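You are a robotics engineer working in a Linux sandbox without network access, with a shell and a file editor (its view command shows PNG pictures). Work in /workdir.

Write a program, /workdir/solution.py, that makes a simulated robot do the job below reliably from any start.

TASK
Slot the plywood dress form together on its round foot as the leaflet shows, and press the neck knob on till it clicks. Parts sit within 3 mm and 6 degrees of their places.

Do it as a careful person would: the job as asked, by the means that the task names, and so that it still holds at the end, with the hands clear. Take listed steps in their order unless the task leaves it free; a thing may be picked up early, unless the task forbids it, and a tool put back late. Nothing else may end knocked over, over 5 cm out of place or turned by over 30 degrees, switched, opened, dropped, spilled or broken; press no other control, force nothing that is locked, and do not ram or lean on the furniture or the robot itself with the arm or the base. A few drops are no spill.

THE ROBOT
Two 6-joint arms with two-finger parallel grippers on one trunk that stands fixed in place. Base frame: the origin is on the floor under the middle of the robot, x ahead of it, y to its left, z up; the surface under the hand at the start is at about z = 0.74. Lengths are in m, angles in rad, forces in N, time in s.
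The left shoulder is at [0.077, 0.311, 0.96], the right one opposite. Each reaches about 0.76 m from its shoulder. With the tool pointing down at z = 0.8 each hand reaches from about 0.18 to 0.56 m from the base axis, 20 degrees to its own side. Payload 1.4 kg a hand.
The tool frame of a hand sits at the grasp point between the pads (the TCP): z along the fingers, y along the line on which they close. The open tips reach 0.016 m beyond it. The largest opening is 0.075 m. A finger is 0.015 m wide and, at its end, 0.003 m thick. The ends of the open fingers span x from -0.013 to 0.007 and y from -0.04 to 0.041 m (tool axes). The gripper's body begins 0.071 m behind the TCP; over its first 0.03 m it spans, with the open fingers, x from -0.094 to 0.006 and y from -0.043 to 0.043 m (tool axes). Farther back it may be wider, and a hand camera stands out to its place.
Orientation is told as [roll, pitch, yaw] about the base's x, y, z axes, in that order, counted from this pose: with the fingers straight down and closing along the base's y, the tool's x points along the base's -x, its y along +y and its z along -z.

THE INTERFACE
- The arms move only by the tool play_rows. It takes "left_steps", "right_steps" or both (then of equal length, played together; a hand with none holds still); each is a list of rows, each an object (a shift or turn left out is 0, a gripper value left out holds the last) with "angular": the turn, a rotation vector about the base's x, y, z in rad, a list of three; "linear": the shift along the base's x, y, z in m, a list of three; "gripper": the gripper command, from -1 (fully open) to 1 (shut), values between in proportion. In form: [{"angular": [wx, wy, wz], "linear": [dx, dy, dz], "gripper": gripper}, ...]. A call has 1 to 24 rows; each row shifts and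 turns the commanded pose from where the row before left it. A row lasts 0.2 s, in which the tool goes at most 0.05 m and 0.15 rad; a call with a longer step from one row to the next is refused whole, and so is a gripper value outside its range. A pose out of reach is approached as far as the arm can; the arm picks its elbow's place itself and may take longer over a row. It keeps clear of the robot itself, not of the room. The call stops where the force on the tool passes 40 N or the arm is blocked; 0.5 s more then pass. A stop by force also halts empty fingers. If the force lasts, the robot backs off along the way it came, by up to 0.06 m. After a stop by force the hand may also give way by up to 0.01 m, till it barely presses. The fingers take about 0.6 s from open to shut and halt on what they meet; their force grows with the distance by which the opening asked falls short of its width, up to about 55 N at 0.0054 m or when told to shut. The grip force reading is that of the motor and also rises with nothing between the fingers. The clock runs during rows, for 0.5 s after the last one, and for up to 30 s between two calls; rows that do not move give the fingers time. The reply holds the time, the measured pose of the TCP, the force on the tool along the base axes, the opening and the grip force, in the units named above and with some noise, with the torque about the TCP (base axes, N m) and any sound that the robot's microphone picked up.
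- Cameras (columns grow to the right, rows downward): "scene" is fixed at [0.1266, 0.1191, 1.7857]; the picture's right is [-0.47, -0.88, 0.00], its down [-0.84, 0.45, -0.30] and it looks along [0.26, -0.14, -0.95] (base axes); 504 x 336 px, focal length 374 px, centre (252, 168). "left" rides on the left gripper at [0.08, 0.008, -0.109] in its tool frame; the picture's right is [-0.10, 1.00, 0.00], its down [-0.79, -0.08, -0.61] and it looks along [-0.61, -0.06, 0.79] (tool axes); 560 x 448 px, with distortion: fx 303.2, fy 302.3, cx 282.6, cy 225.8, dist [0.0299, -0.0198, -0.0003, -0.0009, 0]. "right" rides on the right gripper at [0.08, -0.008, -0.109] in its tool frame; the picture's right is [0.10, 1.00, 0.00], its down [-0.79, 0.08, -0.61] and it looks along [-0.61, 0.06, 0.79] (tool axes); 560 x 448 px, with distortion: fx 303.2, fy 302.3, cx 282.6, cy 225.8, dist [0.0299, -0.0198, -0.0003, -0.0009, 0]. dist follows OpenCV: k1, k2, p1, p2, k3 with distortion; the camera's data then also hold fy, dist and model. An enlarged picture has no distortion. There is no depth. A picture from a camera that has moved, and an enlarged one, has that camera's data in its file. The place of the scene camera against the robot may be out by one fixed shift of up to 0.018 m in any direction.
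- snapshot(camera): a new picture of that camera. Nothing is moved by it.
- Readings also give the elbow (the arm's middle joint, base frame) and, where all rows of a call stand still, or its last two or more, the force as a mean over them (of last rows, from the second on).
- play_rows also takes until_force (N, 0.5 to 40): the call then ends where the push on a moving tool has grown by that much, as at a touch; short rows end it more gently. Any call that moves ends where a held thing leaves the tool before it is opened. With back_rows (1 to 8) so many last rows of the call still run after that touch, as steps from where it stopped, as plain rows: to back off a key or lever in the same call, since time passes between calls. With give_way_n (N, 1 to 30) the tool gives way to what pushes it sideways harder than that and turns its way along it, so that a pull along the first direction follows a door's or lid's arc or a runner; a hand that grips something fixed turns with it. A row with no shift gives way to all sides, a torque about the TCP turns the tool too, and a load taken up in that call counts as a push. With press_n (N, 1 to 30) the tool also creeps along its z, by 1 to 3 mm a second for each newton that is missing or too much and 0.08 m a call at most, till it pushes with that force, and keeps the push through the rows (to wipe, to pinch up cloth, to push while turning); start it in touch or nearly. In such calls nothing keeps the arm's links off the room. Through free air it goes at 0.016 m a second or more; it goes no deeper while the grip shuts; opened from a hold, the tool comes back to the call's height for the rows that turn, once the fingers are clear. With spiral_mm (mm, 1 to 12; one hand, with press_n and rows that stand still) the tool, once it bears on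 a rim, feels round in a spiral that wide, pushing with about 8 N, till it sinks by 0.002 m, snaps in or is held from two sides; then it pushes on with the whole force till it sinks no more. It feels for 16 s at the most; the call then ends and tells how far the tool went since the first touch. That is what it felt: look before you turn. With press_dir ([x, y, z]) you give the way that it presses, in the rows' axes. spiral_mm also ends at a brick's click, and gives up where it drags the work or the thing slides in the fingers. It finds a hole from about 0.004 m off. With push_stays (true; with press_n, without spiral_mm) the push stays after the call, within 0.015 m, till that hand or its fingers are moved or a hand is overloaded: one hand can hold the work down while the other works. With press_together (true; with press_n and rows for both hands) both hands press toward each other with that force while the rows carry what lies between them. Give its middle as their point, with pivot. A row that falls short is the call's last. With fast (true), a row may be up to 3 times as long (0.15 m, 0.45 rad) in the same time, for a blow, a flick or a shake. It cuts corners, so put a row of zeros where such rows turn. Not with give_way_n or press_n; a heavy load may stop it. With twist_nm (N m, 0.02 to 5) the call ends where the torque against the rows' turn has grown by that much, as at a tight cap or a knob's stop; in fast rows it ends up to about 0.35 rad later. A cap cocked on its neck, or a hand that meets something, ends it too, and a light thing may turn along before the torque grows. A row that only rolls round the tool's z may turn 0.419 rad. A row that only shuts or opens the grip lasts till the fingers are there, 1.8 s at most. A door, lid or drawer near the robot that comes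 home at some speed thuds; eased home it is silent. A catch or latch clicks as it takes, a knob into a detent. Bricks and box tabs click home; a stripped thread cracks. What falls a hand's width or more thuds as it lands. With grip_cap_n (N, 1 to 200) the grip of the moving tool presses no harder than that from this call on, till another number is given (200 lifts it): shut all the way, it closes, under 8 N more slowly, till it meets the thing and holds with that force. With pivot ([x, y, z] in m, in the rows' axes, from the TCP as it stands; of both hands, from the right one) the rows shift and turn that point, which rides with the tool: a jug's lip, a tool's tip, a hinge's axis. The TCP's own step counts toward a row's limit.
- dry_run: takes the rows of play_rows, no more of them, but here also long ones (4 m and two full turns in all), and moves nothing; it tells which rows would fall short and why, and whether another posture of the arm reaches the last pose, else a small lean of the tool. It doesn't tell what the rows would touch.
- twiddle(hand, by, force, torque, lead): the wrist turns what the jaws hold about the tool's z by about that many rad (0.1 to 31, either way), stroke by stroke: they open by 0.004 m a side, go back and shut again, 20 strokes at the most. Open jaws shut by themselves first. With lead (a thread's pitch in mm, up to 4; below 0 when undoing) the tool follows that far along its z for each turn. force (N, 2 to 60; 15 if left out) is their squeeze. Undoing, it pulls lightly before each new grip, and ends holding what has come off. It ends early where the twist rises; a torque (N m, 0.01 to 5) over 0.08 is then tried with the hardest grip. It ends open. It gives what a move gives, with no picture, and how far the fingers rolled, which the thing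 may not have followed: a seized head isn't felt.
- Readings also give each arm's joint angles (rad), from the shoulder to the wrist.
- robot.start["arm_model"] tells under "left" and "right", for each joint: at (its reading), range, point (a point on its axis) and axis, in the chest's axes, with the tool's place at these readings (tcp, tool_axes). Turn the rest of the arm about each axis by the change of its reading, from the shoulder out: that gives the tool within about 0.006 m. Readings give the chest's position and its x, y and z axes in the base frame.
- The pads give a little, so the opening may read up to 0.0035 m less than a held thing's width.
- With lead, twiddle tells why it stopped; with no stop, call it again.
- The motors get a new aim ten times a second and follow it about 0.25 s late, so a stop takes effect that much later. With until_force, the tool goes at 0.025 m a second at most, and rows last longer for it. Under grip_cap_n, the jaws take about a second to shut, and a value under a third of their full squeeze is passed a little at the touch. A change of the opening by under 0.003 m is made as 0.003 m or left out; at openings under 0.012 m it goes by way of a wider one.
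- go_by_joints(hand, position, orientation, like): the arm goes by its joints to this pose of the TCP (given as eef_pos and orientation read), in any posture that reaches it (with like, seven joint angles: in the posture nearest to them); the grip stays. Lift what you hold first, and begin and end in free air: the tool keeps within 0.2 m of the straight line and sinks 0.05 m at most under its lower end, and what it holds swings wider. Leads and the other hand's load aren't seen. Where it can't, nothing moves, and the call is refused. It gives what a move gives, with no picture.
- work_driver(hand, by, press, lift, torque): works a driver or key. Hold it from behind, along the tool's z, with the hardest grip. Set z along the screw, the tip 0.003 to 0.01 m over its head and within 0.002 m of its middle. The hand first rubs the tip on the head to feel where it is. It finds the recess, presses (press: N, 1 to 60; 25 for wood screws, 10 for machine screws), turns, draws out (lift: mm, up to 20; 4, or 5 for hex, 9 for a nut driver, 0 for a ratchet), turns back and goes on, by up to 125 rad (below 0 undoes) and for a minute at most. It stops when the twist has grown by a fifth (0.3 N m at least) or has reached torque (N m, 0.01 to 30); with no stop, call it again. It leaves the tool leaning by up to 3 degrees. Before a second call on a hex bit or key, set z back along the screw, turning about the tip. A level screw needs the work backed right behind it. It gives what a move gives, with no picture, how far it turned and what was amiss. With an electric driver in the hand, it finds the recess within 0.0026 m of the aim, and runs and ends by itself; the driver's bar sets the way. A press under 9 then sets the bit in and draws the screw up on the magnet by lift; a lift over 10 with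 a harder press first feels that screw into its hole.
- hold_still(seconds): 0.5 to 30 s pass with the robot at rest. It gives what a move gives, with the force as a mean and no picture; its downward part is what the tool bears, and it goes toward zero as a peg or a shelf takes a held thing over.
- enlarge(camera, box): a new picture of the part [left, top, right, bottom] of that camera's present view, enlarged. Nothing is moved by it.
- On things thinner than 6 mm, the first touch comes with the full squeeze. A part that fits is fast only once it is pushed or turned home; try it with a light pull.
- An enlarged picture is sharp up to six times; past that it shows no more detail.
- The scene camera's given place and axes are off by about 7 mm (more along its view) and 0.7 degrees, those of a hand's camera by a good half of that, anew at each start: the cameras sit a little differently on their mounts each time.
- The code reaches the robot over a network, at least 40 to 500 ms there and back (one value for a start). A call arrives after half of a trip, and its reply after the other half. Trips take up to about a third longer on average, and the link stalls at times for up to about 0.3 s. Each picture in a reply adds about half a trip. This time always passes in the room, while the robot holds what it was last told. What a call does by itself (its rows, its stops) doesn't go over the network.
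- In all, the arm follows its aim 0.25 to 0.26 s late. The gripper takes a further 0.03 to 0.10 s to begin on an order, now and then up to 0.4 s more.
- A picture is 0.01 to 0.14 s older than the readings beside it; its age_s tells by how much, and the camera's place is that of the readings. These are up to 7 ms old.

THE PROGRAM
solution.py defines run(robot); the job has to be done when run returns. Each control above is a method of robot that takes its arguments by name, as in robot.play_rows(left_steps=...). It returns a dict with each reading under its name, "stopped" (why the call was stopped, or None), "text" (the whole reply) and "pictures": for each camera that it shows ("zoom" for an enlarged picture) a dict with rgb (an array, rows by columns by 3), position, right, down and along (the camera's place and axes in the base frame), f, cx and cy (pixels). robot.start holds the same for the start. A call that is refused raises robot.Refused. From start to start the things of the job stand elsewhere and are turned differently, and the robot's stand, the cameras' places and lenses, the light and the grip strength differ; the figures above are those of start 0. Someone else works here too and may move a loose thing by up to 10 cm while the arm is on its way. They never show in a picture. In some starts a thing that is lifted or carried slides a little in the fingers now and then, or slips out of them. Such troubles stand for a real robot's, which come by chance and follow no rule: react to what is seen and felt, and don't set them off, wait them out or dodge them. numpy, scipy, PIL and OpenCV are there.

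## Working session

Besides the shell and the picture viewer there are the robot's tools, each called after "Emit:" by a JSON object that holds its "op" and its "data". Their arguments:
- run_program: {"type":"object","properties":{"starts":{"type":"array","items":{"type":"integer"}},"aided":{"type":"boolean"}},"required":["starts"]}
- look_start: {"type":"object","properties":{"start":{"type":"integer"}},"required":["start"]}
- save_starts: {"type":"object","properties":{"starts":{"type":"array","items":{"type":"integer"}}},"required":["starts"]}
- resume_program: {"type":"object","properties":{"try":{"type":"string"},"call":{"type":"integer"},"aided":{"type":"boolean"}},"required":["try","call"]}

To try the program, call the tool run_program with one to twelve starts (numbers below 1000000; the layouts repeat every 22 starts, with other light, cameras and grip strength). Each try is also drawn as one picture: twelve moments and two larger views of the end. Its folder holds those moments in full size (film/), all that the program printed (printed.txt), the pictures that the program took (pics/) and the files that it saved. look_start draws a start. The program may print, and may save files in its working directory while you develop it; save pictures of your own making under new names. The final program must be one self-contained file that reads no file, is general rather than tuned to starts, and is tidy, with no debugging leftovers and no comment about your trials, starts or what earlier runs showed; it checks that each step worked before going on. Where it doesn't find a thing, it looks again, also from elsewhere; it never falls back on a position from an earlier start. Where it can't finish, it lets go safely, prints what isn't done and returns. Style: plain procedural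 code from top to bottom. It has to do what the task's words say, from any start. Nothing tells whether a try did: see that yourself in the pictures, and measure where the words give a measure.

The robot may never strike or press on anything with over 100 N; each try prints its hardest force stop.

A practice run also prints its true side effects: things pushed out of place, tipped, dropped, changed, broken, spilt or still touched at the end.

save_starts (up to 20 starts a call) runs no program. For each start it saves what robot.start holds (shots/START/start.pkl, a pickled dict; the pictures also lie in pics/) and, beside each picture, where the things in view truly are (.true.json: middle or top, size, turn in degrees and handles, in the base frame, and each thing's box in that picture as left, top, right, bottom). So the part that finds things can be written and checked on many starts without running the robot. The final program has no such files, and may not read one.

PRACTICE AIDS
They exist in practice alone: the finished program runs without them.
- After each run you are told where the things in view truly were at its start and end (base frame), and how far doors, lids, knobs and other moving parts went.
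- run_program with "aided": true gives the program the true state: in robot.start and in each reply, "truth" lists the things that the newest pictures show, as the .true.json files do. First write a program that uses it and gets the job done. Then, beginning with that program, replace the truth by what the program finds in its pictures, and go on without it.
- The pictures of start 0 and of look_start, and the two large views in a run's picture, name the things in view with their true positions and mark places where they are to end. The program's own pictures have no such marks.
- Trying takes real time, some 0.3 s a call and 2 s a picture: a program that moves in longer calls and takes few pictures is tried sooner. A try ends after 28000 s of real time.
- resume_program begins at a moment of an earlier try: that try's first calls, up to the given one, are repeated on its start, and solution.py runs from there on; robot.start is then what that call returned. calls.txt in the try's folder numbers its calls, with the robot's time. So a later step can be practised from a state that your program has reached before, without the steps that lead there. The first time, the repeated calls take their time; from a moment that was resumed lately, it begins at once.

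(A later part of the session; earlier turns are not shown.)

```bash
cd /workdir/dev; cat src/j_task.py; cat hooks.py t10.py t12.py
```

```text
# ---------------------------------------------------------------- the job

def pick_to_lay_down(world, name):
    """Pick a part up with a grip by which it can be laid down better, if need be with a spare one."""
    taking = ways_to_move(world, name, where(world, name))
    if not taking and name in PANELS and name not in world['racked']:
        return drag(world, name)
    if not taking:
        raise Setback(f'there is no way to take the {name}')
    way = max(taking, key=lambda way: taking[way][0] - abs(abs(way[2][0]) - 90) / 100 + whim(world) * RANDOM.random())
    pick(world, way[1], name, taking[way][1], way[0])


def lay_down_load(world):
    for hand in HANDS:
        if held_by(world, hand):
            set_down(world, hand, held_by(world, hand))


def ready_knob(world):
    """While the table is still open, lay the knob so that it can be taken safely beside the finished form."""
    for goes_left in (3, 2, 1, 0):
        lay_down_load(world)
        for name in ('foot', 'knob'):
            if name not in things(world):
                search(world, name)
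        go_home(world)
        built = built_up_to(world, 'knob')
        seating = ways_to_seat(built, 'knob', seats_for(built, 'knob'), PITCHES)
        if not goes_left or prospect(built, 'knob', where(world, 'knob'), seating) > 0.4:
            return
        pick_to_lay_down(world, 'knob')


def fetch(world, name):
    """Pick a part up, if possible with a grip that serves at its seat."""
    go_home(world)
    if name in PANELS and world['seated']:
        turn_form(world)
    taking = ways_to_take(world, name, PITCHES)
    seating = ways_to_seat(world, name, seats_for(world, name), {key[0] for _, key in taking})
    way, mark = best_way(taking, seating, whim(world))
    if mark < 0.15:
        return pick_to_lay_down(world, name)
    pick(world, way[0], name, taking[way][1], HOLDS[name][2])


def fit(world, hand, name):
    """Seat the part that a hand holds; where its grip does not allow that or it keeps failing, lay it down."""
    go_home(world)
    seats, around, balls = seats_for(world, name), surroundings(world, hand), gripper_balls((HOLDS[name][2] + 2) * MM)
    marks = [ease(world, hand, around, balls, tool_for(world, hand, name, T), hover_of(name)) for T in seats]
    world['goes'] += 1
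    if max(marks) < 0.1 or world['width'] != HOLDS[name][2] or world['goes'] % 3 == 0:
        return set_down(world, hand, name)
    bring(world, hand, name, seats[np.argmax(marks)])
    lower(world, hand, name)
    let_go(world, hand, name, SEATS[name][0], SEATS[name][3][0] * MM if name in HOOPS else 0.04)
    if not watch(world, hand, name) or not sits(world, name):
        attach(world, name, None)
        raise Setback(f'the {name} did not stay in its seat')
    world['seated'].append(name)


def sits(world, name):
    _, height, aside, angle = misfit(world, name)
    return height < (3.5 if name == 'knob' and not world['clicked'] else 2) and aside < 2.5 and angle < 4


def inspect(world, aside=0):
    """Look at the form with each free hand, so many degrees aside from its shoulder; returns what was seen."""
    seen, spot = set(), middle(world, 'foot') + Z * 0.08
    for hand in free_hands(world, spot):
        go_home(world, [other_hand(hand)])
        face_spot(world, hand, spot, 0.34, 25, [azimuth(hand, spot) + aside * HANDS[hand]])
        seen |= look(world, hand, form(world))
    return seen


def draw_back(world):
    """Take each hand off whatever it was at."""
    for hand in HANDS:
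        slacken(world, hand)
        name = held_by(world, hand)
        if name:
            set_fingers(world, hand, 0)
            lift_clear(world, hand, name, 0)
            loosen(world, name, (5, 5, 5, 3, 3, 3))
            look(world, hand, [name])
        elif clearance(surroundings(world, hand), hand_balls(world, hand), where(world, hand)) < 0.02:
            set_fingers(world, hand, world['reply'][hand + '_opening'] + 0.006)
            rise(world, hand, 0.04)


def recover(world, name):
    """Draw the hands back, and find out anew where the form and the part are."""
    draw_back(world)
    if 'foot' not in things(world):
        return
    seen, top = inspect(world), form(world)[-1]
    if len(seen) < len(form(world)) / 2 or 'foot' not in seen and len(seen) < 2:
        search_form(world)
    elif top != 'foot' and len(free_hands(world, Z)) == 2 and not (top in seen and sits(world, top)):
        name = world['seated'].pop()
        attach(world, name, None)
    if name in things(world) and not world['parent'][name]:
        spot = middle(world, name)
        hand = free_hands(world, spot)[0]
        go_home(world, [other_hand(hand)])
        face_spot(world, hand, spot, 0.3, 40, [azimuth(hand, spot) / 2])
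        if name not in look(world, hand, [name], form(world)):
            forget(world, name)


def advance(world, name):
    """Do the next thing that brings a part nearer to its seat."""
    if 'foot' not in things(world):
        search(world, 'foot')
    elif name not in things(world):
        search(world, name)
    elif name in world['seated']:
        press_knob(world)
    elif world['parent'][name] in HANDS:
        fit(world, world['parent'][name], name)
    elif sits(world, name):
        attach(world, name, SEATS[name][0])
        world['seated'].append(name)
    else:
        fetch(world, name)


def report(world):
    """Have a last look at the form and say what is not done."""
    seen = set()
    for aside in (0, 35):
        if not seen >= set(world['seated']):
            seen |= inspect(world, aside)
    unfitted = [name for name in SEATS if name not in world['seated'] or name in seen and not sits(world, name)]
    unseen = [name for name in world['seated'] if name not in seen]
    for what, names in (('not done: not in its seat', unfitted), ('not confirmed by the last look', unseen)):
        if names:
            print(f'{what}: {", ".join(names)}')
    print('done: the knob has clicked' if world['clicked'] else 'not done: the knob has not clicked')


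def attempt(world, step, *arguments):
    """Run a step; true if it went through."""
    try:
        step(world, *arguments)
        return True
    except (Setback, world['robot'].Refused, ValueError) as setback:
        print(f'setback: {setback}')
        world['setbacks'].append(len(world['seated']))
        return False


def run(robot):
    world = new_world(robot)
    wake_up(world)
    attempt(world, survey)
    for _ in range(4):
        if attempt(world, ready_knob):
            break
        attempt(world, recover, 'knob')
    attempt(world, lay_down_load)
    for _ in range(80):
        name = next((name for name in SEATS if name not in world['seated']), 'knob')
        if world['clicked'] or len(world['setbacks']) > 15:
            break
        if not attempt(world, advance, name):
            attempt(world, recover, name)
    for _ in range(3):
        if attempt(world, lay_down_load):
            break
        attempt(world, draw_back)
    attempt(world, report)
    attempt(world, go_home)


# ================= dev hooks =================
import pickle as _pk, time as _time, copy as _copy, os as _os, traceback as _tb
np.set_printoptions(precision=2, suppress=True, linewidth=200)
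_S = dict(n=0, view=None, im=None, t0=_time.time(), truth=None, calls=0)
_LOG = []; _print = print; _F = open('log.txt', 'w')
def print(*a, **k):
    _print(*a, **k, file=_F, flush=True)
    if a and isinstance(a[0], str) and a[0].startswith(('SETBACK', 'DONE', 'SETDOWN', 'KNOB', 'Traceback', 'SAY', 'not ', 'setback', 'done')): _print(f"[v{_S['n']} c{_S['calls']}]", ' '.join(map(str, a))[-420:])
_TRUE = {'weighted round foot': 'foot', 'short skirt panel': 'short skirt', 'tall skirt panel': 'tall skirt', 'wide bodice panel': 'wide bodice', 'narrow bodice panel': 'narrow bodice', 'large hoop': 'large hoop', 'middle hoop': 'middle hoop', 'small hoop': 'small hoop', 'neck knob': 'knob'}
def _state(world):
    return _copy.deepcopy({k: ({a: b for a, b in v.items() if a not in ('pictures', 'truth', 'arm_model')} if k == 'reply' else v) for k, v in world.items() if k != 'robot'})
def _flush():
    if _S['im'] is not None:
        im = _S['im'][::-1, ::-1] if _S['view']['camera'] != 'scene' else _S['im']
        im = np.ascontiguousarray(im[:, :, ::-1]); cv2.putText(im, str(_S['n']), (3, 22), 0, 0.8, (0, 0, 255), 2)
        cv2.imwrite(f"v{_S['n']:03d}.jpg", im, [cv2.IMWRITE_JPEG_QUALITY, 90])
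_make_view, _take_view, _measure, _observe, _find_in, _play = make_view, take_view, measure, observe, find_in, play
def make_view(picture, camera, white):
    _S['pic'] = picture
    return _make_view(picture, camera, white)
def take_view(world, source, points):
    view = _take_view(world, source, points); _flush()
    _S['n'] += 1; _S['calls'] += 1; _S['view'] = view; _S['im'] = view['rgb'].copy()
    _pk.dump((dict(_state(world), truth=_S['truth']), _S['pic'], source), open(f"w{_S['n']:03d}.pkl", 'wb'))
    print(f"-- view {_S['n']} {source} f={view['f']:.0f} call {_S['calls']} t={_time.time() - _S['t0']:.0f}")
    return view
def measure(view, name, T, covariance, racked, others):
    m = _measure(view, name, T, covariance, racked, others); _S['m'] = m; _S.setdefault('ms', []).append((round(float(m['support']), 2), round(float(m['colour']), 2), round(float(m['share']), 2)))
    return m
def _draw(world, view, name, T, colour):
    if _S['im'] is None: return
    E = visible(view, name, T, name in world['racked'], screens(world, view['camera'], name))[0]
    for u, v in project(view, apply(T, E[:, :3])): cv2.circle(_S['im'], (int(u * 16), int(v * 16)), 6, colour, -1, cv2.LINE_AA, 4)
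_take_in = take_in
def take_in(world, camera, name, match):
    _S['m'] = match; return _take_in(world, camera, name, match)
def observe(world, view, name, doubts=(0.7, 3)):
    _S['ms'] = []; T0 = relative(world, view['camera'], name)[0]; ok = _observe(world, view, name, doubts); m = _S['m']
    if 'pose' in m:
        e = to_twist(inverse(T0) @ m['pose']); _draw(world, view, name, m['pose'], (0, 0, 255) if ok else (255, 0, 0))
        print(f"   {'saw ' if ok else 'MISS'} {name} n{len(_S['ms'])} sup {m['support']:.2f} col {m['colour']:.2f} share {m['share']:.2f} off", np.degrees(e[:3]), e[3:] * 1000)
    return ok
def find_in(world, view, name, *a):
    _S['ms'] = []; t = _time.time(); ok = _find_in(world, view, name, *a)
    if ok: _draw(world, view, name, relative(world, view['camera'], name)[0], (0, 255, 0))
    if ok or _S['ms']: print(f"   {'FOUND' if ok else 'no'} {name}", _S['ms'], f'{_time.time() - t:.1f}s', *([middle(world, name) * 1000, round(np.degrees(np.arccos(where(world, name)[2, 2])))] if ok else []))
    return ok
_arms_meet = arms_meet
def arms_meet(world, hand, way, sweep):
    r = _arms_meet(world, hand, way, sweep); _S['calls'] += 1
    if 'short' in _S['dry']: print('   DRY', hand, r, _S['dry'][:300].replace('\n', ' | '))
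    return r
def play(world, hand, rows, **options):
    r = _play(world, hand, rows, **options); _S['calls'] += (len(rows) + 23) // 24
    s = sum(np.array(x.get('linear', [0, 0, 0.])) for x in rows) * 1000
    print(f"   play {hand} {len(rows)} rows", s, rows[-1].get('gripper', ''), 'at', np.array(r[hand + '_eef_pos']) * 1000, 'F', r[hand + '_contact_force'], 'open', r[hand + '_opening'], f'lag {lag(world, hand):.0f}', r['stopped'] or '', r.get('heard') or '', [l for l in r['text'].split('\n') if 'reach' in l or 'left the' in l] or '')
    if r['stopped'] or 'out of reach' in r['text']: print('SAY', r['stopped'], [l for l in r['text'].split('\n') if 'reach' in l])
    return r
def _report(world):
    for t in world['robot'].start.get('truth', []):
        n = _TRUE.get(t['name'])
        if n in things(world): print('  start truth', n, (middle(world, n) - t['centre']) * 1000, t['tilt'])
    for h in HANDS: print(h, 'joints', np.degrees(world['x'][SLOTS[h + ' joints']]), 'cam', world['x'][SLOTS[h + ' camera']][3:] * 1000, 'base', np.degrees(world['x'][SLOTS[h + ' base']][:3]), world['x'][SLOTS[h + ' base']][3:] * 1000)
_new_world, _run = new_world, run
class _Proxy:
    def __init__(self, robot): self._r = robot
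    def __getattr__(self, k):
        f = getattr(self._r, k)
        if k == 'dry_run':
            def d(**kw):
                r = f(**kw); _S['dry'] = r['text']; return r
            return d
        if k not in ('enlarge', 'snapshot'): return f
        def g(**kw):
            r = f(**kw); _S['truth'] = {_TRUE.get(t['name']): t for t in r.get('truth', [])}; return r
        return g
_watch = watch
def watch(world, hand, name):
    ok = _watch(world, hand, name); t = _S['truth']; base = SEATS[name][0]
    print('LOWER', name, ok, 'h %.1f aside %.2f angle %.2f' % misfit(world, name)[1:], f'lag {lag(world, hand):.1f}')
    if t and name in t and base in t:
        d = np.array(t[name]['centre']) - t[base]['centre']; R = where(world, name)[:3, :3]
        print('   TRUE-ERR (part axes)', (middle(world, name) - middle(world, base) - d) @ R * 1000, 'true rel', d @ R * 1000, 'tilts', t[name]['tilt'], t[base]['tilt'])
    return ok
_pick, _let_go, _turn_form, _lower0 = pick, let_go, turn_form, lower
def pick(world, hand, name, tool, width):
    G = inverse(where(world, name)) @ tool
    print('PLAN', name, hand, 'width', width, 'grip pitch', round(np.degrees(np.arccos(np.clip(-G[2, 2], -1, 1)))), 'heading', round(heading_of(tool[:3, 1]) - 90), 'tool tilt', round(np.degrees(np.arccos(-tool[2, 2]))), 'part tilt', round(np.degrees(np.arccos(np.clip(where(world, name)[2, 2], -1, 1)))))
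    return _pick(world, hand, name, tool, width)
_best_drag = best_drag
def best_drag(world, name):
    r = _best_drag(world, name); print('SAY DRAG', name, middle(world, name), r[0], r[2]); return r
def let_go(world, hand, name, parent, lift):
    if not parent: print('SETDOWN', name, middle(world, name), round(askew(name, where(world, name)[:3, :3])))
    return _let_go(world, hand, name, parent, lift)
def turn_form(world):
    a = world['turned']; _turn_form(world)
    if a != world['turned']: print('SAY turned', world['turned'])
def _resume(robot, run, n=None):
    world = _pk.load(open(f'/workdir/runs/{run}/' + (f'w{n:03d}.pkl' if n else 'wend.pkl'), 'rb'))
    world = world[0] if n else world
    world['robot'] = _Proxy(robot); _S['world'] = world; _S['n'] = 500
    world.setdefault('stands', {}); world.setdefault('width', 0); world.setdefault('goes', 0)
    if 'lens' not in world:
        world['lens'] = {s: dict(f=374. if s == 'scene' else 303.2, centre=np.array((252., 168) if s == 'scene' else (282.6, 225.8)), size=np.array((504, 336) if s == 'scene' else (560, 448)), white=world['white'][s]) for s in world['white']}
    return world
def new_world(robot):
    _S['world'] = _new_world(_Proxy(robot)); return _S['world']
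def run(robot):
    try: (_test if '_test' in globals() else _run)(robot)
    except Exception: print(_tb.format_exc())
    finally: _flush(); _pk.dump(_state(_S['world']), open('wend.pkl', 'wb')); _print('views', _S['n'], 'calls', _S['calls'], 'real', round(_time.time() - _S['t0']), 'sim', _S['world']['reply']['time_s'])

# fault injection: drops and shifted beliefs
import re as _re
_move, _bring, _lower, _lift_clear, _fetch, _fit, _press = move, bring, lower, lift_clear, fetch, fit, press_knob
def _drop(world, hand):
    name = held_by(world, hand); _S['faults'].pop(0)
    print('SAY DROP', name, middle(world, name) * 1000)
    play(world, hand, [{'gripper': float(np.clip(1 - 2 * (world['reply'][hand + '_opening'] + 0.012) / WIDEST, -1, 1))}, {}, {}])
    play(world, hand, [{'gripper': 1}])
def _due(name, phase):
    return _S['faults'] and _S['faults'][0][:2] == (name, phase)
def move(world, hand, rows, leeway=15):
    if _due(held_by(world, hand), _S.get('phase')) and len(rows) > 3:
        k = max(1, int(len(rows) * _S['faults'][0][2]))
        play(world, hand, rows[:k]); _drop(world, hand); rows = [{}]
    return _move(world, hand, rows, leeway)
def _phased(f, phase):
    def g(*a):
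        _S['phase'] = phase
        try: return f(*a)
        finally: _S['phase'] = None
    return g
bring, lift_clear, lower = _phased(bring, 'carry'), _phased(lift_clear, 'lift'), _phased(lower, 'lower')
def _shift(world, name, phase):
    if _due(name, phase):
        _, _, thing, dx, dy, a = _S['faults'].pop(0); T = where(world, thing)
        world['local'][thing] = shifted(swivel(T[:3, 3], a) @ T, np.array([dx, dy, 0])); print('SAY SHIFT', thing, dx, dy, a)
def fetch(world, name):
    _shift(world, name, 'fetch'); return _fetch(world, name)
def fit(world, hand, name):
    _shift(world, name, 'fit'); return _fit(world, hand, name)
def press_knob(world):
    _shift(world, 'knob', 'press'); return _press(world)
def _test(robot):
    _S['faults'] = list(_PLAN[int(_re.search(r'start(\d+)', _os.getcwd()).group(1))]); print('SAY', _S['faults'])
    _run(robot)
_PLAN = {
 80015: [('short skirt', 'lift', 0.8), ('narrow bodice', 'carry', 0.5)],
 80019: [('tall skirt', 'carry', 0.85), ('middle hoop', 'carry', 0.9)],
 80020: [('short skirt', 'carry', 0.55), ('narrow bodice', 'carry', 0.85)],
 80024: [('short skirt', 'carry', 0.1), ('wide bodice', 'carry', 0.75)],
 80026: [('short skirt', 'carry', 0.7), ('large hoop', 'carry', 0.8), ('narrow bodice', 'carry', 0.7)],
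 80027: [('short skirt', 'carry', 0.45), ('small hoop', 'carry', 0.8), ('wide bodice', 'carry', 0.5)],
 80028: [('tall skirt', 'carry', 0.7), ('middle hoop', 'carry', 0.82), ('narrow bodice', 'carry', 0.9)],
 80029: [('tall skirt', 'carry', 0.2), ('large hoop', 'carry', 0.92), ('wide bodice', 'carry', 0.82)],
 80030: [('short skirt', 'carry', 0.2), ('large hoop', 'carry', 0.6), ('knob', 'carry', 0.8)],
 80031: [('tall skirt', 'carry', 0.45), ('middle hoop', 'carry', 0.7), ('narrow bodice', 'carry', 0.35)],
 80032: [('short skirt', 'carry', 0.62), ('small hoop', 'carry', 0.72), ('wide bodice', 'carry', 0.35)],
 80033: [('large hoop', 'carry', 0.73), ('middle hoop', 'carry', 0.5), ('narrow bodice', 'carry', 0.6), ('knob', 'carry', 0.55)],
}

def _test(robot):
    world = _resume(robot, '024_start9', 25); hand = 'left'
    for h in HANDS: note_tool(world, h, read_pose(robot.start, h)); world['aim'][h] = world['told'][h]
    joints = arm_joints(hand, world['told'][hand])[0]
    aims = [arm_chain(hand, joints + pressing(hand, joints) * part)[2] for part in np.linspace(0, 6, 4)]
    rows = follow(aims, 0.02) + [{'gripper': 1}] + follow(aims[::-1], 0.02)
    r = play(world, hand, rows); print('SAY closed', r['left_opening'], world['reply']['left_finger_force'], world['reply']['left_eef_pos'])
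    attach(world, 'short skirt', 'left'); world['P'] += 1.5 ** 2 * unrest(world, 'short skirt')
    play(world, 'left', [{'linear': [0, 0, 0.007]}] * 7); print('SAY lifted', world['reply']['left_opening'], look(world, 'left', ['short skirt']))
```

```bash
cd /workdir/dev; cat src/g_finding.py
```

```text
# ---------------------------------------------------------------- finding things

# Spots that together show the part of the table within reach.
SPOTS = [np.array([x, y, TABLE + 0.02]) for x in (0.54, 0.38) for y in (0.05, 0.3, -0.2, -0.42)]


def rests(name, disorder):
    """The ways a thing may lie: as it was laid out (disorder 0), fallen flat (1) or leaning anyhow (2).

    Each is its axes, the height of what it lies on, its leeway in degrees and mm, and whether it stands in its rail.
    """
    yaws = [turn(Z, angle) for angle in range(0, 360, 15)]
    if name == 'foot':
        return [(R, 0, 0.05, 0.3, False) for R in yaws[:6]]
    if name in BOARDS:
        return [(turn(Z, angle), 0, 0.05, 0.3, False) for angle in range(0, 180, 10)]
    if name == 'knob':
        tipped = [R @ turn(Y, tilt) for tilt in (90, 138) for R in yaws] + [R @ turn(Y, 22) for R in yaws[::3]]
        return [(R, 4, 8, 5, False) for R in [np.eye(3), turn(Y, 180)] + tipped]
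    if name in HOOPS:
        leaning = [(R @ turn(X, tilt), 4, 8, 8, False) for R in yaws for tilt in (20, 40, 60, 80)]
        return ([(np.eye(3), 16, 0.3, 0.5, False)], [(np.eye(3), 8, 8, 8, False)], leaning)[disorder]
    faces = [np.eye(3), turn(Z, 180)][:1 + (name == 'narrow bodice')]
    racked = [(R @ F, 8, 1, 0.5, True) for R in yaws[:12] for F in faces]
    flat = [(R @ turn(X, 90) @ F, 5, 10, 8, False) for R in yaws for F in faces]
    leaning = [(R @ turn(X, tilt) @ turn(Y, roll) @ F, 4, 10, 8, False)
               for R in yaws for tilt in (5, 35, 62) for roll in range(0, 360, 20) for F in faces]
    return (racked, flat, leaning)[disorder]


def best_places(view, into, name, ways, grid, step):
    """For each way of lying, the place over the table where colour and outline fit best; the best ones first."""
    colour, found = likeness(view, SHAPES[name]['colour']), []
    for axes, floor, lean, rise, racked in ways if len(grid) else ():
        centre = grid.mean(0)
        T = lying(name, axes, centre + Z * (TABLE + floor * MM))
        edges, skin = facing(name, into @ T, racked)
        if len(skin) < 5:
            continue
        shifts = ((grid - centre) @ into[:3, :3].T)[:, None].astype(np.float32)
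        probes = apply(into @ T, thinned(skin, 13)[:, :3]).astype(np.float32)
        hues = look_up(colour, project(view, probes + shifts)).mean(1)
        keep, edges = np.nonzero(hues > 0.4)[0], thinned(edges, 70)
        if len(keep):
            blur = max(1.5, 0.7 * step * view['f'] / (into @ T)[2, 3])
            marks = np.minimum(hues[keep], 0.8) * nearness(view, apply(into @ T, edges[:, :3]) + shifts[keep],
                                                           edge_normals(into @ T, edges, shifts[keep])[1], blur)
            found.append((marks.max(), shifted(T, grid[keep[marks.argmax()]] - centre), lean, rise, racked))
    found.sort(key=lambda entry: -entry[0])
    return [entry[1:] for entry in found if entry[0] > 0.3]


def guesses_on_table(world, view, name, disorder=0):
    """Likely poses of a thing on the table, each with its leeway."""
    into, step = inverse(where(world, view['camera'])), max(0.0025, radius_of(name) / 10)
    grid = np.mgrid[0.26:0.71:step, -0.6:0.6:step, 0:1].reshape(3, -1).T
    for other in things(world):
        distance = np.linalg.norm((grid - middle(world, other))[:, :2], axis=1)
        if other in BOARDS.get(name, ()):
            grid = grid[distance < 0.13]
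        elif other != name and other not in BOARDS:
            grid = grid[distance > 0.4 * radius_of(other)]
    spots = apply(into, grid + Z * (TABLE + 0.014))
    reach = 2 * int(0.5 * radius_of(name) * view['f'] / np.median(np.abs(spots[:, 2]))) + 9
    colour = cv2.dilate(likeness(view, SHAPES[name]['colour']), np.ones((reach, reach)))
    grid = grid[in_picture(view, spots, -20) & (look_up(colour, project(view, spots)) > 0.6)]
    if name == 'knob':
        grid = grid[in_sight(view, apply(into, grid + Z * (TABLE + 0.018)), screens(world, view['camera'], name))]
    return best_places(view, into, name, rests(name, disorder), grid, step)


def guesses_on_form(world, view, name):
    """Poses in and above a part's seat, each with its leeway; a hoop may also hang aslant."""
    seats = seats_for(world, name)[:2 if name in ('short skirt', 'narrow bodice') else 1]
    guesses = [(shifted(seat, Z * height), 2 + 5 * (height > 0), 2 + 6 * (height > 0), False)
               for seat in seats for height in np.arange(0, hover_of(name), 0.015)]
    if name in HOOPS:
        grid = np.mgrid[-0.04:0.04:0.004, -0.04:0.04:0.004, 0.02:0.12:0.004].reshape(3, -1).T
        into, axis = inverse(where(world, view['camera'])), seats[0][:3, 3] * [1, 1, 0]
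        guesses += best_places(view, into, name, rests(name, 2), grid + axis, 0.004)[:16]
    return guesses


def find_in(world, view, name, guesses, least_share, least_mark):
    """Try guesses of a thing's pose against a view and take in the best; true if it was there."""
    camera, matches = view['camera'], []
    into, others = inverse(where(world, camera)), screens(world, camera, name)
    for T, lean, rise, racked in guesses:
        centre, play = apply(T, middle_of(name)), 1.5 + radius_of(name) / 12 / MM
        match = measure(view, name, into @ T, about(T, centre, (lean + 2.5, lean + 2.5, 8, play, play, rise + 4)),
                        racked, others)
        mark = match['support'] * min(1, match['colour'] / 0.7)
        if mark > least_mark and match['share'] > least_share and match['skin'] > 10:
            matches.append((mark, match, T, about(T, centre, (lean, lean, 30, 50, 50, rise)), racked))
    if not matches:
        return False
    _, match, T, covariance, racked = max(matches, key=lambda entry: entry[0])
    put(world, name, T, None, covariance)
    absorb(world, camera, name, match['pose'], match['noise'])
    (world['racked'].add if racked else world['racked'].discard)(name)
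    return True


def find(world, view, name, disorder=0):
    """Search the table in a view for a thing; how the small knob lies is told from an enlarged picture."""
    guesses, tried = guesses_on_table(world, view, name, disorder), []
    if name != 'knob':
        return find_in(world, view, name, guesses[:4 + 4 * disorder], 0.5 if name in BOARDS else 0.65,
                       0.8 if disorder else 0.7)
    for spot in (apply(guess[0], middle_of(name)) for guess in guesses):
        if len(tried) < 3 and all(np.linalg.norm(spot - other) > 0.02 for other in tried):
            tried.append(spot)
            close = take_view(world, view['camera'].split()[0], star(spot, 0.035))
            if find_in(world, close, name, guesses_on_table(world, close, name)[:12], 0.75, 0.8):
                return True
    return False


def form(world):
    return ['foot', *world['seated']]


def find_form(world, view, stood):
    """Search a view for the foot with all that sits on it, around where it stood; true if most of it was there."""
    camera, guesses = view['camera'], []
    grid = np.mgrid[-0.12:0.121:0.004, -0.12:0.121:0.004, 0:1].reshape(3, -1).T
    shifts = (grid @ where(world, camera)[:3, :3])[:, None]
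    for angle in range(-90, 90, 10):
        world['local']['foot'], marks = swivel(stood[:3, 3], angle) @ stood, -abs(angle) / 3000
        for name in form(world):
            T = relative(world, camera, name)[0]
            edges = thinned(visible(view, name, T, False, screens(world, camera, name))[0], 50)
            if len(edges):
                near = nearness(view, apply(T, edges[:, :3]) + shifts, edge_normals(T, edges, shifts)[1], 3)
                marks = marks + near / len(form(world))
        guesses.append((np.max(marks), shifted(where(world, 'foot'), grid[np.argmax(marks)])))
    for _, T in sorted(guesses, key=lambda guess: -guess[0])[:3]:
        put(world, 'foot', T, None, about(T, T[:3, 3], (0.05, 0.05, 5, 5, 5, 0.5)))
        if sum(observe(world, view, name) for name in form(world)) > 0.6 * len(form(world)):
            return True
    world['local']['foot'] = stood
    return False


def forget(world, name):
    world['last_seen'][name] = middle(world, name)
    del world['local'][name]


def view_spot(world, source, spot, radius):
    """A view of the table round a spot, from above."""
    if source in HANDS:
        go_home(world, [other_hand(source)])
        face_spot(world, source, spot, 0.18 + radius, 50, [azimuth(source, spot) / 2])
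    view = take_view(world, source, spot + np.r_[np.c_[circle(radius, 12), np.zeros(12)], [(X + Z) * radius * 0.65]])
    for name in things(world):
        observe(world, view, name)
    return view


def free_hands(world, spot):
    """The hands that hold nothing, the nearer one to a spot first."""
    return sorted((hand for hand in HANDS if not held_by(world, hand)), key=lambda hand: -HANDS[hand] * spot[1])


def likely_spot(world, name):
    """Where a thing was last seen, else amid the things that belong with it."""
    fellows = next((parts for board, parts in BOARDS.items() if name in (board, *parts)), ())
    spots = [middle(world, each) for each in fellows if each in things(world) and each not in world['seated']]
    return world['last_seen'].get(name, np.mean(spots or SPOTS[:1], axis=0))


def table_views(world, near, radius):
    """Views round a spot and then all over the table, with every camera and never twice from the same standpoint."""
    near = np.clip(near, (0.34, -0.5, 0), (0.62, 0.5, TABLE + 0.02))
    for choice, wider in ((0, 0), (-1, 0.05)):
        for spot in [near] + sorted(SPOTS, key=lambda spot: np.linalg.norm(spot - near)):
            spot = spot + RANDOM.normal(0, (0.015, 0.03, 0)) * (1 if spot is not near else 0.4)
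            for source in (free_hands(world, spot)[choice * (abs(spot[1]) < 0.25)], 'scene'):
                yield view_spot(world, source, spot, radius + wider)


def find_on_table(world, name, count=None):
    """Search so many views for a thing, starting where it is likely to be; true if it was found."""
    views = islice(table_views(world, likely_spot(world, name), max(0.13, radius_of(name))), count)
    disorders = range(name in HOOPS and name in world['last_seen'], 3 if name in PANELS + HOOPS else 1)
    return any(find(world, view, name, disorder) for view in views for disorder in disorders)


def survey(world):
    """Look over the table with both hands' cameras, look again for what is missing, and note what the parts rest on."""
    go_home(world)
    order = ('foot', 'tall skirt', 'short skirt', 'wide bodice', 'narrow bodice', *HOOPS, *BOARDS, 'knob')
    for spot in SPOTS:
        missing = [name for name in order if name not in things(world)]
        if set(missing) <= set(BOARDS):
            break
        view = view_spot(world, free_hands(world, spot)[0], spot, 0.18)
        for name in missing:
            if name not in BOARDS or len(set(BOARDS[name]) & set(things(world))) > 1:
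                find(world, view, name)
    for name in order:
        if name not in things(world):
            find_on_table(world, name, 2 if name in BOARDS else 8)
    for board, height in zip(BOARDS, (12, 8)):
        loops = [loop + relative(world, board, name)[0][:2, 3] / MM for name in BOARDS[board]
                 if {board, name} <= set(things(world)) for loop in STANDS[name]]
        world['stands'][board] = [slab(loops, 0, height)] if loops else []


def search(world, name):
    """Look for a lost thing on the form, if it was lost there, and then on the table."""
    last = likely_spot(world, name)
    if name in SEATS and np.linalg.norm((last - middle(world, 'foot'))[:2]) < 0.08:
        for hand in free_hands(world, last):
            spot = seat_of(world, name)[:3, 3] + Z * hover_of(name) / 2
            go_home(world, [other_hand(hand)])
            face_spot(world, hand, spot, 0.3, 30, [azimuth(hand, spot)])
            view = take_view(world, hand, star(spot, 0.1))
            for each in form(world):
                observe(world, view, each)
            if find_in(world, view, name, guesses_on_form(world, view, name), 0.35, 0.7):
                return
    if not find_on_table(world, name):
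        raise Setback(f'the {name} cannot be found')


def search_form(world):
    """Find the foot anew after it was moved."""
    stood = where(world, 'foot')
    world['last_seen']['foot'] = stood[:3, 3]
    if not world['seated']:
        return search(world, 'foot')
    for hand in free_hands(world, stood[:3, 3]):
        spot = stood[:3, 3] + Z * 0.05
        go_home(world, [other_hand(hand)])
        face_spot(world, hand, spot, 0.42, 45, [azimuth(hand, spot)])
        if find_form(world, take_view(world, hand, star(spot, 0.18)), stood):
            return
    raise Setback('the form cannot be found')


def free_spots(world, hand, radius):
    """Bare spots of the table in front of a hand, the roomiest and handiest first."""
    spots = np.mgrid[0.35:0.52:0.04, -0.3:0.31:0.04, TABLE:1].reshape(3, -1).T
    view = view_spot(world, 'scene', spots.mean(0), 0.32)
    seen = apply(inverse(where(world, 'scene')), spots)
    bare = look_up(view['distances'].min(0), project(view, seen)) * seen[:, 2] / view['f']
    solids = surroundings(world, hand)[0]
    room = np.min([solid_distance(solid, apply(into, spots)) for into, solid, _, _ in solids], axis=0)
    marks = np.minimum(room, radius + 0.07) + np.minimum(bare, radius + 0.02)
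    return spots[np.argsort(np.abs(spots[:, 1] - 0.1 * HANDS[hand]) / 10 - marks)]


def wake_up(world):
    """Note each camera's lens and calibrate those on the hands."""
    for source in ('scene', *HANDS):
        picture = world['robot'].start['pictures'][source]
        world['lens'][source] = dict(f=picture['f'], centre=np.array([picture['cx'], picture['cy']]),
                                     size=np.array(picture['rgb'].shape[1::-1]), white=white_of(picture))
        if source in HANDS and not calibrate_camera(world, source, picture):
            print(f'the {source} camera could not be calibrated')
```

```bash
cd /workdir/dev; cat src/f_motion.py; cat src/b_shapes.py
```

```text
# ---------------------------------------------------------------- motion

def cut_short(reply):
    return reply['stopped'] or 'out of reach' in reply['text']


def play(world, hand, rows):
    """Run rows in calls of an allowed length and keep track of the commanded pose; returns the last reply."""
    for k in range(0, len(rows), 24):
        reply = world['robot'].play_rows(**{hand + '_steps': rows[k:k + 24]})
        world['reply'] = {**world['reply'], **reply}
        for each in HANDS:
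            note_tool(world, each, read_pose(world['reply'], each))
        if cut_short(reply):
            break
    aim = world['aim'][hand]
    for row in rows:
        aim = pose(spin(row.get('angular', 0 * X)) @ aim[:3, :3], aim[:3, 3] + row.get('linear', 0))
    world['aim'][hand] = world['told'][hand] if cut_short(reply) else aim
    return reply


def row_between(A, B, share=1):
    rotation = Rotation.from_matrix(B[:3, :3] @ A[:3, :3].T).as_rotvec()
    return {'linear': ((B - A)[:3, 3] * share).tolist(), 'angular': (rotation * share).tolist()}


def rows_between(A, B, step):
    distance, angle = apart(A, B)
    count = int(max(distance * MM / step, np.radians(angle) / min(4 * step, 0.14))) + 1
    return [row_between(A, B, 1 / count)] * count


def follow(poses, step):
    return [row for A, B in zip(poses, poses[1:]) for row in rows_between(A, B, step)]


def set_fingers(world, hand, opening):
    """Ask for an opening and return the one reached."""
    order = float(np.clip(1 - 2 * opening / WIDEST, -1, 1))
    return play(world, hand, [{'gripper': order}])[hand + '_opening']


def lag(world, hand):
    """How many mm the tool is short of its command; the soft arm presses with a newton for every four."""
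    return apart(world['told'][hand], world['aim'][hand])[0]


def slacken(world, hand):
    """Take the command back to where the tool is, so that it presses on nothing."""
    play(world, hand, rows_between(world['aim'][hand], world['told'][hand], 0.01))
    world['aim'][hand] = world['told'][hand]


def move(world, hand, rows, leeway=15):
    """Play rows and make sure that the hand followed them and still has its load."""
    stopped, name = cut_short(play(world, hand, rows)), held_by(world, hand)
    if name and world['reply'][hand + '_opening'] < MM:
        forget(world, name)
        raise Setback(f'the {name} slipped out of the fingers')
    if stopped or lag(world, hand) > leeway:
        slacken(world, hand)
        raise Setback(f'the {hand} hand was held up')


def aim_for(world, hand, T):
    """The reading at which the tool truly has this pose."""
    return arm_chain(hand, joints_for(world, hand, T)[0])[2]


def nudge(world, hand, T, step=0.007, leeway=15):
    """Move the tool straight to a true pose."""
    move(world, hand, rows_between(world['told'][hand], aim_for(world, hand, T), step), leeway)


def settle(world, hand, T, tolerance, point=np.zeros(3)):
    """Bring a point of the tool within so many mm of where this pose has it, always from above.

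    Friction holds each joint short of its aim, but by the same amount after every descent.
    """
    for gain in (1, 1, 0.8, 0.8, 0.6, 0.6):
        told, aim = world['told'][hand], aim_for(world, hand, T)
        error = (apply(aim, point) - apply(told, point)) * [1, 1, 0.3] / MM
        if np.linalg.norm(error) < tolerance and apart(told, aim)[1] < 0.2 + tolerance:
            break
        leaning = max(0, (told - world['aim'][hand])[2, 3] - 0.005)
        aim = shifted(told @ from_twist(gain * to_twist(inverse(told) @ aim)), Z * leaning)
        over = shifted(aim, Z * 0.01)
        move(world, hand, rows_between(told, over, 0.008) + rows_between(over, aim, 0.003))


def rise(world, hand, height):
    nudge(world, hand, shifted(where(world, hand), Z * height))


def other_hand(hand):
    return next(each for each in HANDS if each != hand)


def surroundings(world, hand, ignore=(), sweep=0):
    """What a hand has to keep clear of: the things as solids, and as balls the other arm, sinking by the sweep."""
    other = other_hand(hand)
    solids = [(inverse(where(world, name)), solid, middle(world, name), radius_of(name)) for name in things(world)
              if name not in ignore and world['parent'][name] != hand
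              for solid in SHAPES[name]['solids'] + world['stands'].get(name, [])]
    joints = arm_chain(other, arm_joints(other, world['told'][other])[0])[0]
    arm = np.c_[np.r_[np.linspace(joints[2], joints[3], 6), joints[4:5]], np.full(7, 0.045)]
    balls = gripper_balls(world['reply'][other + '_opening'])
    balls = np.r_[thinned(balls, 50), BALLS]
    balls = np.r_[arm, np.c_[apply(where(world, other), balls[:, :3]), balls[:, 3] + 0.015]]
    return solids, np.concatenate([balls - [0, 0, depth, 0] for depth in np.arange(0, sweep + 0.02, 0.03)])


def clearance(around, balls, T):
    """How far balls that ride with the tool at this pose stay from the table and all around."""
    solids, other_arm = around
    points, radii = apply(T, balls[:, :3]), balls[:, 3]
    gap = (points[:, 2] - radii).min() - TABLE
    for into, solid, centre, radius in solids:
        near = np.linalg.norm(points - centre, axis=1) - radii - radius < gap
        if near.any():
            gap = min(gap, (solid_distance(solid, apply(into, points[near])) - radii[near]).min())
    few = np.r_[0:len(points):17, np.nonzero(radii > 0.02)[0]]
    between = np.linalg.norm(points[few, None] - other_arm[:, :3], axis=2) - radii[few, None] - other_arm[:, 3]
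    return min(gap, between.min())


def hand_balls(world, hand):
    """The hand as it is now, with what it holds."""
    balls, name = gripper_balls(world['reply'][hand + '_opening']), held_by(world, hand)
    if not name:
        return balls
    load = apply(relative(world, hand, name)[0], thinned(SHAPES[name]['edges'], 200)[:, :3])
    return np.r_[balls, np.c_[load, np.zeros(len(load))]]


def home(hand):
    return pose(tool_axes(0, 20), (0.29, 0.42 * HANDS[hand], 0.99))


def route(world, hand, stops):
    """The joint readings along each leg of a way through these poses; no legs if one of them is out of reach."""
    corners = [joints_for(world, hand, T) for T in stops]
    if any(margin < 0.002 and apart(T, stops[0])[0] > 1 for T, (_, margin) in zip(stops, corners)):
        return []
    return [np.linspace(a, b, 2 * int(np.abs((b - a) * [0.55, 0.5, 0.45, 0.3, 0.2, 0.13]).max() / 0.024) + 3)
            for (a, _), (b, _) in zip(corners, corners[1:]) if np.any(a != b)]


def tool_poses(world, hand, readings):
    return [world['told'][hand]] + [arm_chain(hand, joints)[2] for joints in readings]


def raised(T, height):
    return shifted(T, Z * max(0, height - T[2, 3]))


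def detours(hand, start, goal):
    """Stops to try between two poses: across at the height of the higher one, at others, by way of home, at random."""
    level = min(max(start[2, 3], goal[2, 3]), 0.99) * (np.linalg.norm((goal - start)[:2, 3]) > 0.03)
    for between in ([], [home(hand)]):
        for height in sorted([level, 0, *np.arange(0.85, 1.1, 0.04)], key=lambda height: abs(height - level - 0.005)):
            yield [raised(start, height), *between, raised(goal, height)]
    for _ in range(80):
        up, down = (raised(T, RANDOM.uniform(0.75, 1)) for T in (start, goal))
        out, back = (shifted(T, RANDOM.normal(0.2 * (home(hand) - T)[:3, 3], (0.06, 0.06, 0.02))) for T in (up, down))
        yield [up, out, back, down]


def clear_ways(world, hand, goal):
    """Ways to a pose that gain room as they leave its ends: first the roomy ones, then the tight ones."""
    start, around, balls = where(world, hand), surroundings(world, hand), hand_balls(world, hand)
    ends, tight = [(T[:3, 3], clearance(around, balls, T)) for T in (start, goal)], []
    for stops in detours(hand, start, goal):
        legs, least = route(world, hand, [start, *stops, goal]), 1
        for T in (true_tool(world, hand, joints) for leg in legs for joints in leg[1:]):
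            scant, ample = (min([most] + [gap - less + slope * np.linalg.norm(T[:3, 3] - end) for end, gap in ends])
                            for most, less, slope in ((0.012, 0.003, 0.1), (0.025, 0.001, 0.2)))
            least = min(least, (clearance(around, balls, T) - scant) / (ample - scant))
            if least < 0:
                break
        if legs and least >= 1:
            yield legs
        elif legs and least >= 0:
            tight.append((least, legs))
    yield from (legs for _, legs in sorted(tight, key=lambda entry: -entry[0]))


def arms_meet(world, hand, legs, sweep):
    """Whether the robot would meet itself on these legs, or at their end while the other hand sinks by the sweep."""
    other = other_hand(hand)
    way = tool_poses(world, hand, [joints for leg in legs for joints in thinned(leg, 18 // len(legs) + 1)[1:]])
    way.append(shifted(way[-1], unit((world['told'][other] - way[-1])[:3, 3]) * 0.015 * (sweep > 0)))
    own = [row_between(A, B) for A, B in zip(way, way[1:])]
    sinking = [{'linear': [0, 0, step]} for step in [0.012] + [-(sweep + 0.015) / 4] * 4 if sweep]
    rows = {hand + '_steps': own + [{}] * len(sinking), other + '_steps': [{}] * len(own) + sinking}
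    return 'would meet' in world['robot'].dry_run(**rows)['text']


def free_way(world, hand, goal, sweep=0):
    for legs in islice(clear_ways(world, hand, goal), 3 if sweep else 8):
        if not arms_meet(world, hand, legs, sweep):
            return tool_poses(world, hand, [joints for leg in legs for joints in leg[2::2]])
    return None


def travel(world, hand, goal):
    way = free_way(world, hand, goal)
    if way is None:
        raise Setback(f'the {hand} hand has no free way')
    move(world, hand, follow(way, 0.035))
    settle(world, hand, goal, 4)


def go_home(world, hands=HANDS):
    """Take the empty hands out of the way, the higher one first."""
    for hand in sorted(hands, key=lambda hand: -world['told'][hand][2, 3]):
        if not held_by(world, hand) and apart(where(world, hand), home(hand))[0] > 15:
            travel(world, hand, home(hand))


def face_spot(world, hand, spot, distance, elevation, headings, sweep=0):
    """Bring a hand's camera to look at a spot, as nearly from this elevation and one of these headings as it can."""
    around, balls = surroundings(world, hand, sweep=sweep), hand_balls(world, hand)
    options = [(min(abs(wrapped(heading - wish)) for wish in headings) / 25 + abs(up - elevation) / 20 + farther / 0.04,
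                heading, up, distance + farther)
               for heading in range(-110, 111, 10) for up in range(10, 71, 10) for farther in (0, 0.04, 0.1, 0.18)]
    if world['reply'][hand + '_opening'] < WIDEST - 0.003 and not held_by(world, hand):
        set_fingers(world, hand, WIDEST)
    for _, heading, up, away in sorted(options):
        axes = tool_axes(heading, 67 - up)
        T = pose(axes, spot - away * turn(Z, heading) @ turn(Y, up) @ X - axes @ world['mount'][hand][:3, 3])
        if joints_for(world, hand, T)[1] > 0.012 and clearance(around, balls, T) > 0.025:
            way = free_way(world, hand, T, sweep)
            if way:
                return move(world, hand, follow(way, 0.035))
    raise Setback(f'the {hand} camera cannot be brought to look')


def azimuth(hand, spot):
    return heading_of(spot - shoulder(hand))


# ---------------------------------------------------------------- shapes

UPRIGHT = np.array([X, Z, -Y]).T


def circle(radius, count=96):
    angles = np.arange(count) * 2 * np.pi / count
    return np.c_[np.cos(angles), np.sin(angles)] * np.reshape(radius, (-1, 1))


def slab(loops, low, high, axes=np.eye(3)):
    """A solid cut from sheet, with a signed distance map of its outline."""
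    outline = np.concatenate(loops)
    corner, size = outline.min(0) - 12, np.ptp(outline, axis=0) + 24
    cell = max(0.25, size.max() / 600)
    mask = np.zeros((size[::-1] / cell).astype(int) + 1, np.uint8)
    cv2.fillPoly(mask, [np.round((loop - corner) / cell * 16).astype(np.int32) for loop in loops], 1, shift=4)
    field = cv2.distanceTransform(1 - mask, cv2.DIST_L2, 5) - cv2.distanceTransform(mask, cv2.DIST_L2, 5)
    return dict(axes=axes, field=field * cell * MM, corner=corner * MM, cell=cell * MM,
                low=np.r_[outline.min(0), low] * MM, high=np.r_[outline.max(0), high] * MM)


def outline_distance(solid, points):
    index = (points[..., :2] - solid['corner']) / solid['cell']
    inside = np.clip(np.round(index).astype(int), 0, np.array(solid['field'].shape[::-1]) - 1)
    beyond = np.linalg.norm(np.trunc(index - inside), axis=-1) * solid['cell']
    return solid['field'][inside[..., 1], inside[..., 0]] + beyond


def solid_distance(solid, points):
    points = points @ solid['axes']
    sideways = outline_distance(solid, points)
    through = np.maximum(solid['low'][2] - points[..., 2], points[..., 2] - solid['high'][2])
    return np.hypot(np.maximum(sideways, 0), np.maximum(through, 0)) + np.minimum(np.maximum(sideways, through), 0)


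def rim(loop, height, side, step, axes=np.eye(3)):
    """Edge samples round a face that looks along side * z: point, tangent, both normals, is it a crease."""
    rows = []
    for a, b in zip(loop, np.roll(loop, -1, 0)):
        t, count = unit(b - a), int(np.linalg.norm(b - a) / step + 0.65)
        for k in range(count):
            point = np.r_[a + (b - a) * (k + 0.5) / count, height] * MM
            rows.append(np.r_[axes @ point, axes @ [*t, 0], axes @ [0, 0, side], axes @ [t[1], -t[0], 0], 1])
    return np.array(rows)


def face(solid, side, step):
    """Points well inside one face of a slab, each with its normal."""
    grid = np.mgrid[tuple(slice(solid['low'][i], solid['high'][i], step * MM) for i in (0, 1))].reshape(2, -1).T
    grid = grid[outline_distance(solid, grid) < -2 * MM]
    points = np.c_[grid, np.full(len(grid), solid['high' if side > 0 else 'low'][2])]
    return np.c_[points @ solid['axes'].T, np.tile(solid['axes'][:, 2] * side, (len(grid), 1))]


def sheet_shape(loops, low, high, colour, axes=np.eye(3), step=1.6):
    solid = slab(loops, low, high, axes)
    edges = [rim(loop, height, side, step, axes) for loop in loops for height, side in ((low, -1), (high, 1))]
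    return dict(solids=[solid], edges=np.concatenate(edges), colour=colour,
                skin=np.r_[face(solid, 1, 2.5 * step), face(solid, -1, 2.5 * step)])


def panel_shape(colour, one_side, other_side=None):
    outline = np.r_[one_side, np.array(other_side or one_side)[::-1] * [-1, 1]]
    return sheet_shape([outline], -2, 2, colour, UPRIGHT)


def hoop_shape(colour, outer, inner):
    crests = np.cos(np.pi * wrapped(np.arange(144), 6) / 6)
    return sheet_shape([circle(outer - 1.3 * (1 - crests), 144), circle(inner, 60)[::-1]], 0, 4, colour, step=2.4)


def foot_shape():
    arm = np.array([(2.45, 2.45), (22.8, 2.45), (22.8, -2.45)])
    cross = np.concatenate([arm @ turn(Z, 90 * k)[:2, :2] for k in range(4)])
    top, bottom = slab([circle(58), cross], -14, 0), slab([circle(59)], -22, -14)
    edges = np.r_[rim(circle(58), 0, 1, 3), rim(cross, 0, 1, 1.6), rim(circle(59), -22, -1, 3)]
    return dict(solids=[top, bottom], edges=edges, skin=face(top, 1, 8), colour='orange')


def knob_shape():
    profile = np.array([(8.7, 10), (8.7, 0), (13, 0), (13, 18), (12, 20.7), (5.1, 27), (0, 27)]) * MM
    along = unit(np.diff(profile, axis=0))
    normals = np.c_[along[:, 1], 0 * along[:, 0], -along[:, 0]]
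    corners, along = np.insert(profile, 1, 0, axis=1), np.insert(along, 1, 0, axis=1)
    half, edges, skin = turn(Z, 5), [], []
    for angle in range(0, 360, 10):
        R = turn(Z, angle)
        for i in range(1, 5 if angle % 30 else 6):
            edges.append(np.r_[R @ corners[i], R @ Y, R @ normals[i - 1], R @ normals[i], i in (1, 2, 5)])
        for i, count in ((1, 1), (2, 9), (3, 1), (4, 4)):
            for k in range(count):
                point, normal = R @ (corners[i] + (corners[i + 1] - corners[i]) * (k + 0.5) / count), R @ normals[i]
                edges.append(np.r_[point, R @ along[i], half @ normal, half.T @ normal, 0])
                skin.append(np.r_[point, normal])
    solids = [slab([circle(13)], 0, 18), slab([circle(9)], 17, 23), slab([circle(5)], 22, 27)]
    return dict(solids=solids, edges=np.array(edges), skin=np.array(skin[::2]), colour='orange')


def slot_below(depth):
    return [(2.2, depth), (2.2, 1.5), (3.7, 0)]


def slot_above(top, floor):
    return [(3.7, top), (2.2, top - 1.5), (2.2, floor)]


SKIRT = [(21, 0), (22, 1), (22, 12), (53, 12), (50, 28), (41.4, 28), (41.4, 32.5), (38.6, 54), (30.4, 54),
         (30.4, 58.5), (27.6, 78), (19.4, 78), (19.4, 83), (13, 102)]
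SHOULDER = [(13, 0), (12.6, 12), (13.6, 23), (21.1, 44.5), (22.1, 56), (27, 64), (25, 70), (8, 77.5), (8, 86.3),
            (6.3, 88)]
NECK = [(12, 44), (12, 52), (8, 52), (8, 62.3), (6.3, 64)]
SQUARE = np.array([(-1, -1), (1, -1), (1, 1), (-1, 1)]) / 2
SHAPES = {
    'foot': foot_shape(),
    'short skirt': panel_shape('tan', SKIRT + slot_above(102, 57)),
    'tall skirt': panel_shape('tan', slot_below(57) + SKIRT + [(13, 126)] + slot_above(126, 114)),
    'large hoop': hoop_shape('teal', 54, 42),
    'middle hoop': hoop_shape('yellow', 43, 31),
    'small hoop': hoop_shape('white', 32, 20),
    'wide bodice': panel_shape('pink', slot_below(12) + SHOULDER + slot_above(88, 48)),
    'narrow bodice': panel_shape('pink', slot_below(24) + [(13, 0), (15, 10), (22, 20), (23, 26), (18.5, 35)] + NECK,
                                 slot_below(24) + [(13, 0), (14.5, 18), (16, 32)] + NECK),
    'knob': knob_shape(),
    'panel board': sheet_shape([SQUARE * (250, 280)], -8, 0, 'white', step=7),
}
SHAPES['hoop board'] = SHAPES['panel board']
PANELS = ('short skirt', 'tall skirt', 'wide bodice', 'narrow bodice')
HOOPS = ('large hoop', 'middle hoop', 'small hoop')
BOARDS = {'panel board': PANELS, 'hoop board': HOOPS}
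# The outline of the rail that a panel stands in, and those of the two blocks under a hoop with a margin.
STANDS = {name: [SQUARE * (60, 17)] for name in PANELS}
STANDS.update({name: [SQUARE * (radius, 15) + (0, side * (radius - 7)) for side in (1, -1)]
               for name, radius in zip(HOOPS, (54, 43, 32))})
# Hues as the logarithms of red over green and of green over blue, then the tolerance of each.
HUES = {'orange': (0.33, 0.35, 0.15, 0.17), 'tan': (0.2, 0.31, 0.12, 0.16), 'pink': (0.42, -0.08, 0.19, 0.16),
        'teal': (-0.27, -0.07, 0.19, 0.16), 'yellow': (0.23, 0.74, 0.16, 0.36), 'white': (0.03, 0.04, 0.13, 0.16)}
TABLE = 0.74


def middle_of(name):
    points = SHAPES[name]['edges'][:, :3]
    return (points.min(0) + points.max(0)) / 2


def radius_of(name):
    return np.linalg.norm(SHAPES[name]['edges'][:, :3] - middle_of(name), axis=1).max()
```

```bash
cd /workdir/runs; ls | sed 's/_.*//' | uniq -c | tr '\n' ' '; echo; for d in 01[5-9]_* 02[0-9]_* 03[0-4]_*; do if [ -f $d/log.txt ] && ! grep -q 'SAY DROP' $d/log.txt; then s=$(grep -o 'the [a-z ]* slipped' $d/log.txt | sed 's/the //; s/ slipped//' | tr '\n' ','); [ -n "$s" ] && echo "$d $s"; fi; done
```

```text
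      1 002       5 003       1 004       1 005       1 006       3 007       2 008       1 009       1 010       1 011       1 012       1 013       1 014       1 015       1 016       1 017       1 018       6 019       1 020       1 021       6 022       6 023       4 024       1 025      12 026       8 027       1 028       1 029       4 030      12 031       1 032      12 033      12 034      12 035      12 036 
031_start1012 middle hoop,
031_start1017 large hoop,
031_start1019 large hoop,middle hoop,
031_start1022 middle hoop,
033_start1026 large hoop,middle hoop,
034_start70004 wide bodice,
034_start70008 middle hoop,
034_start70011 knob,middle hoop,
```

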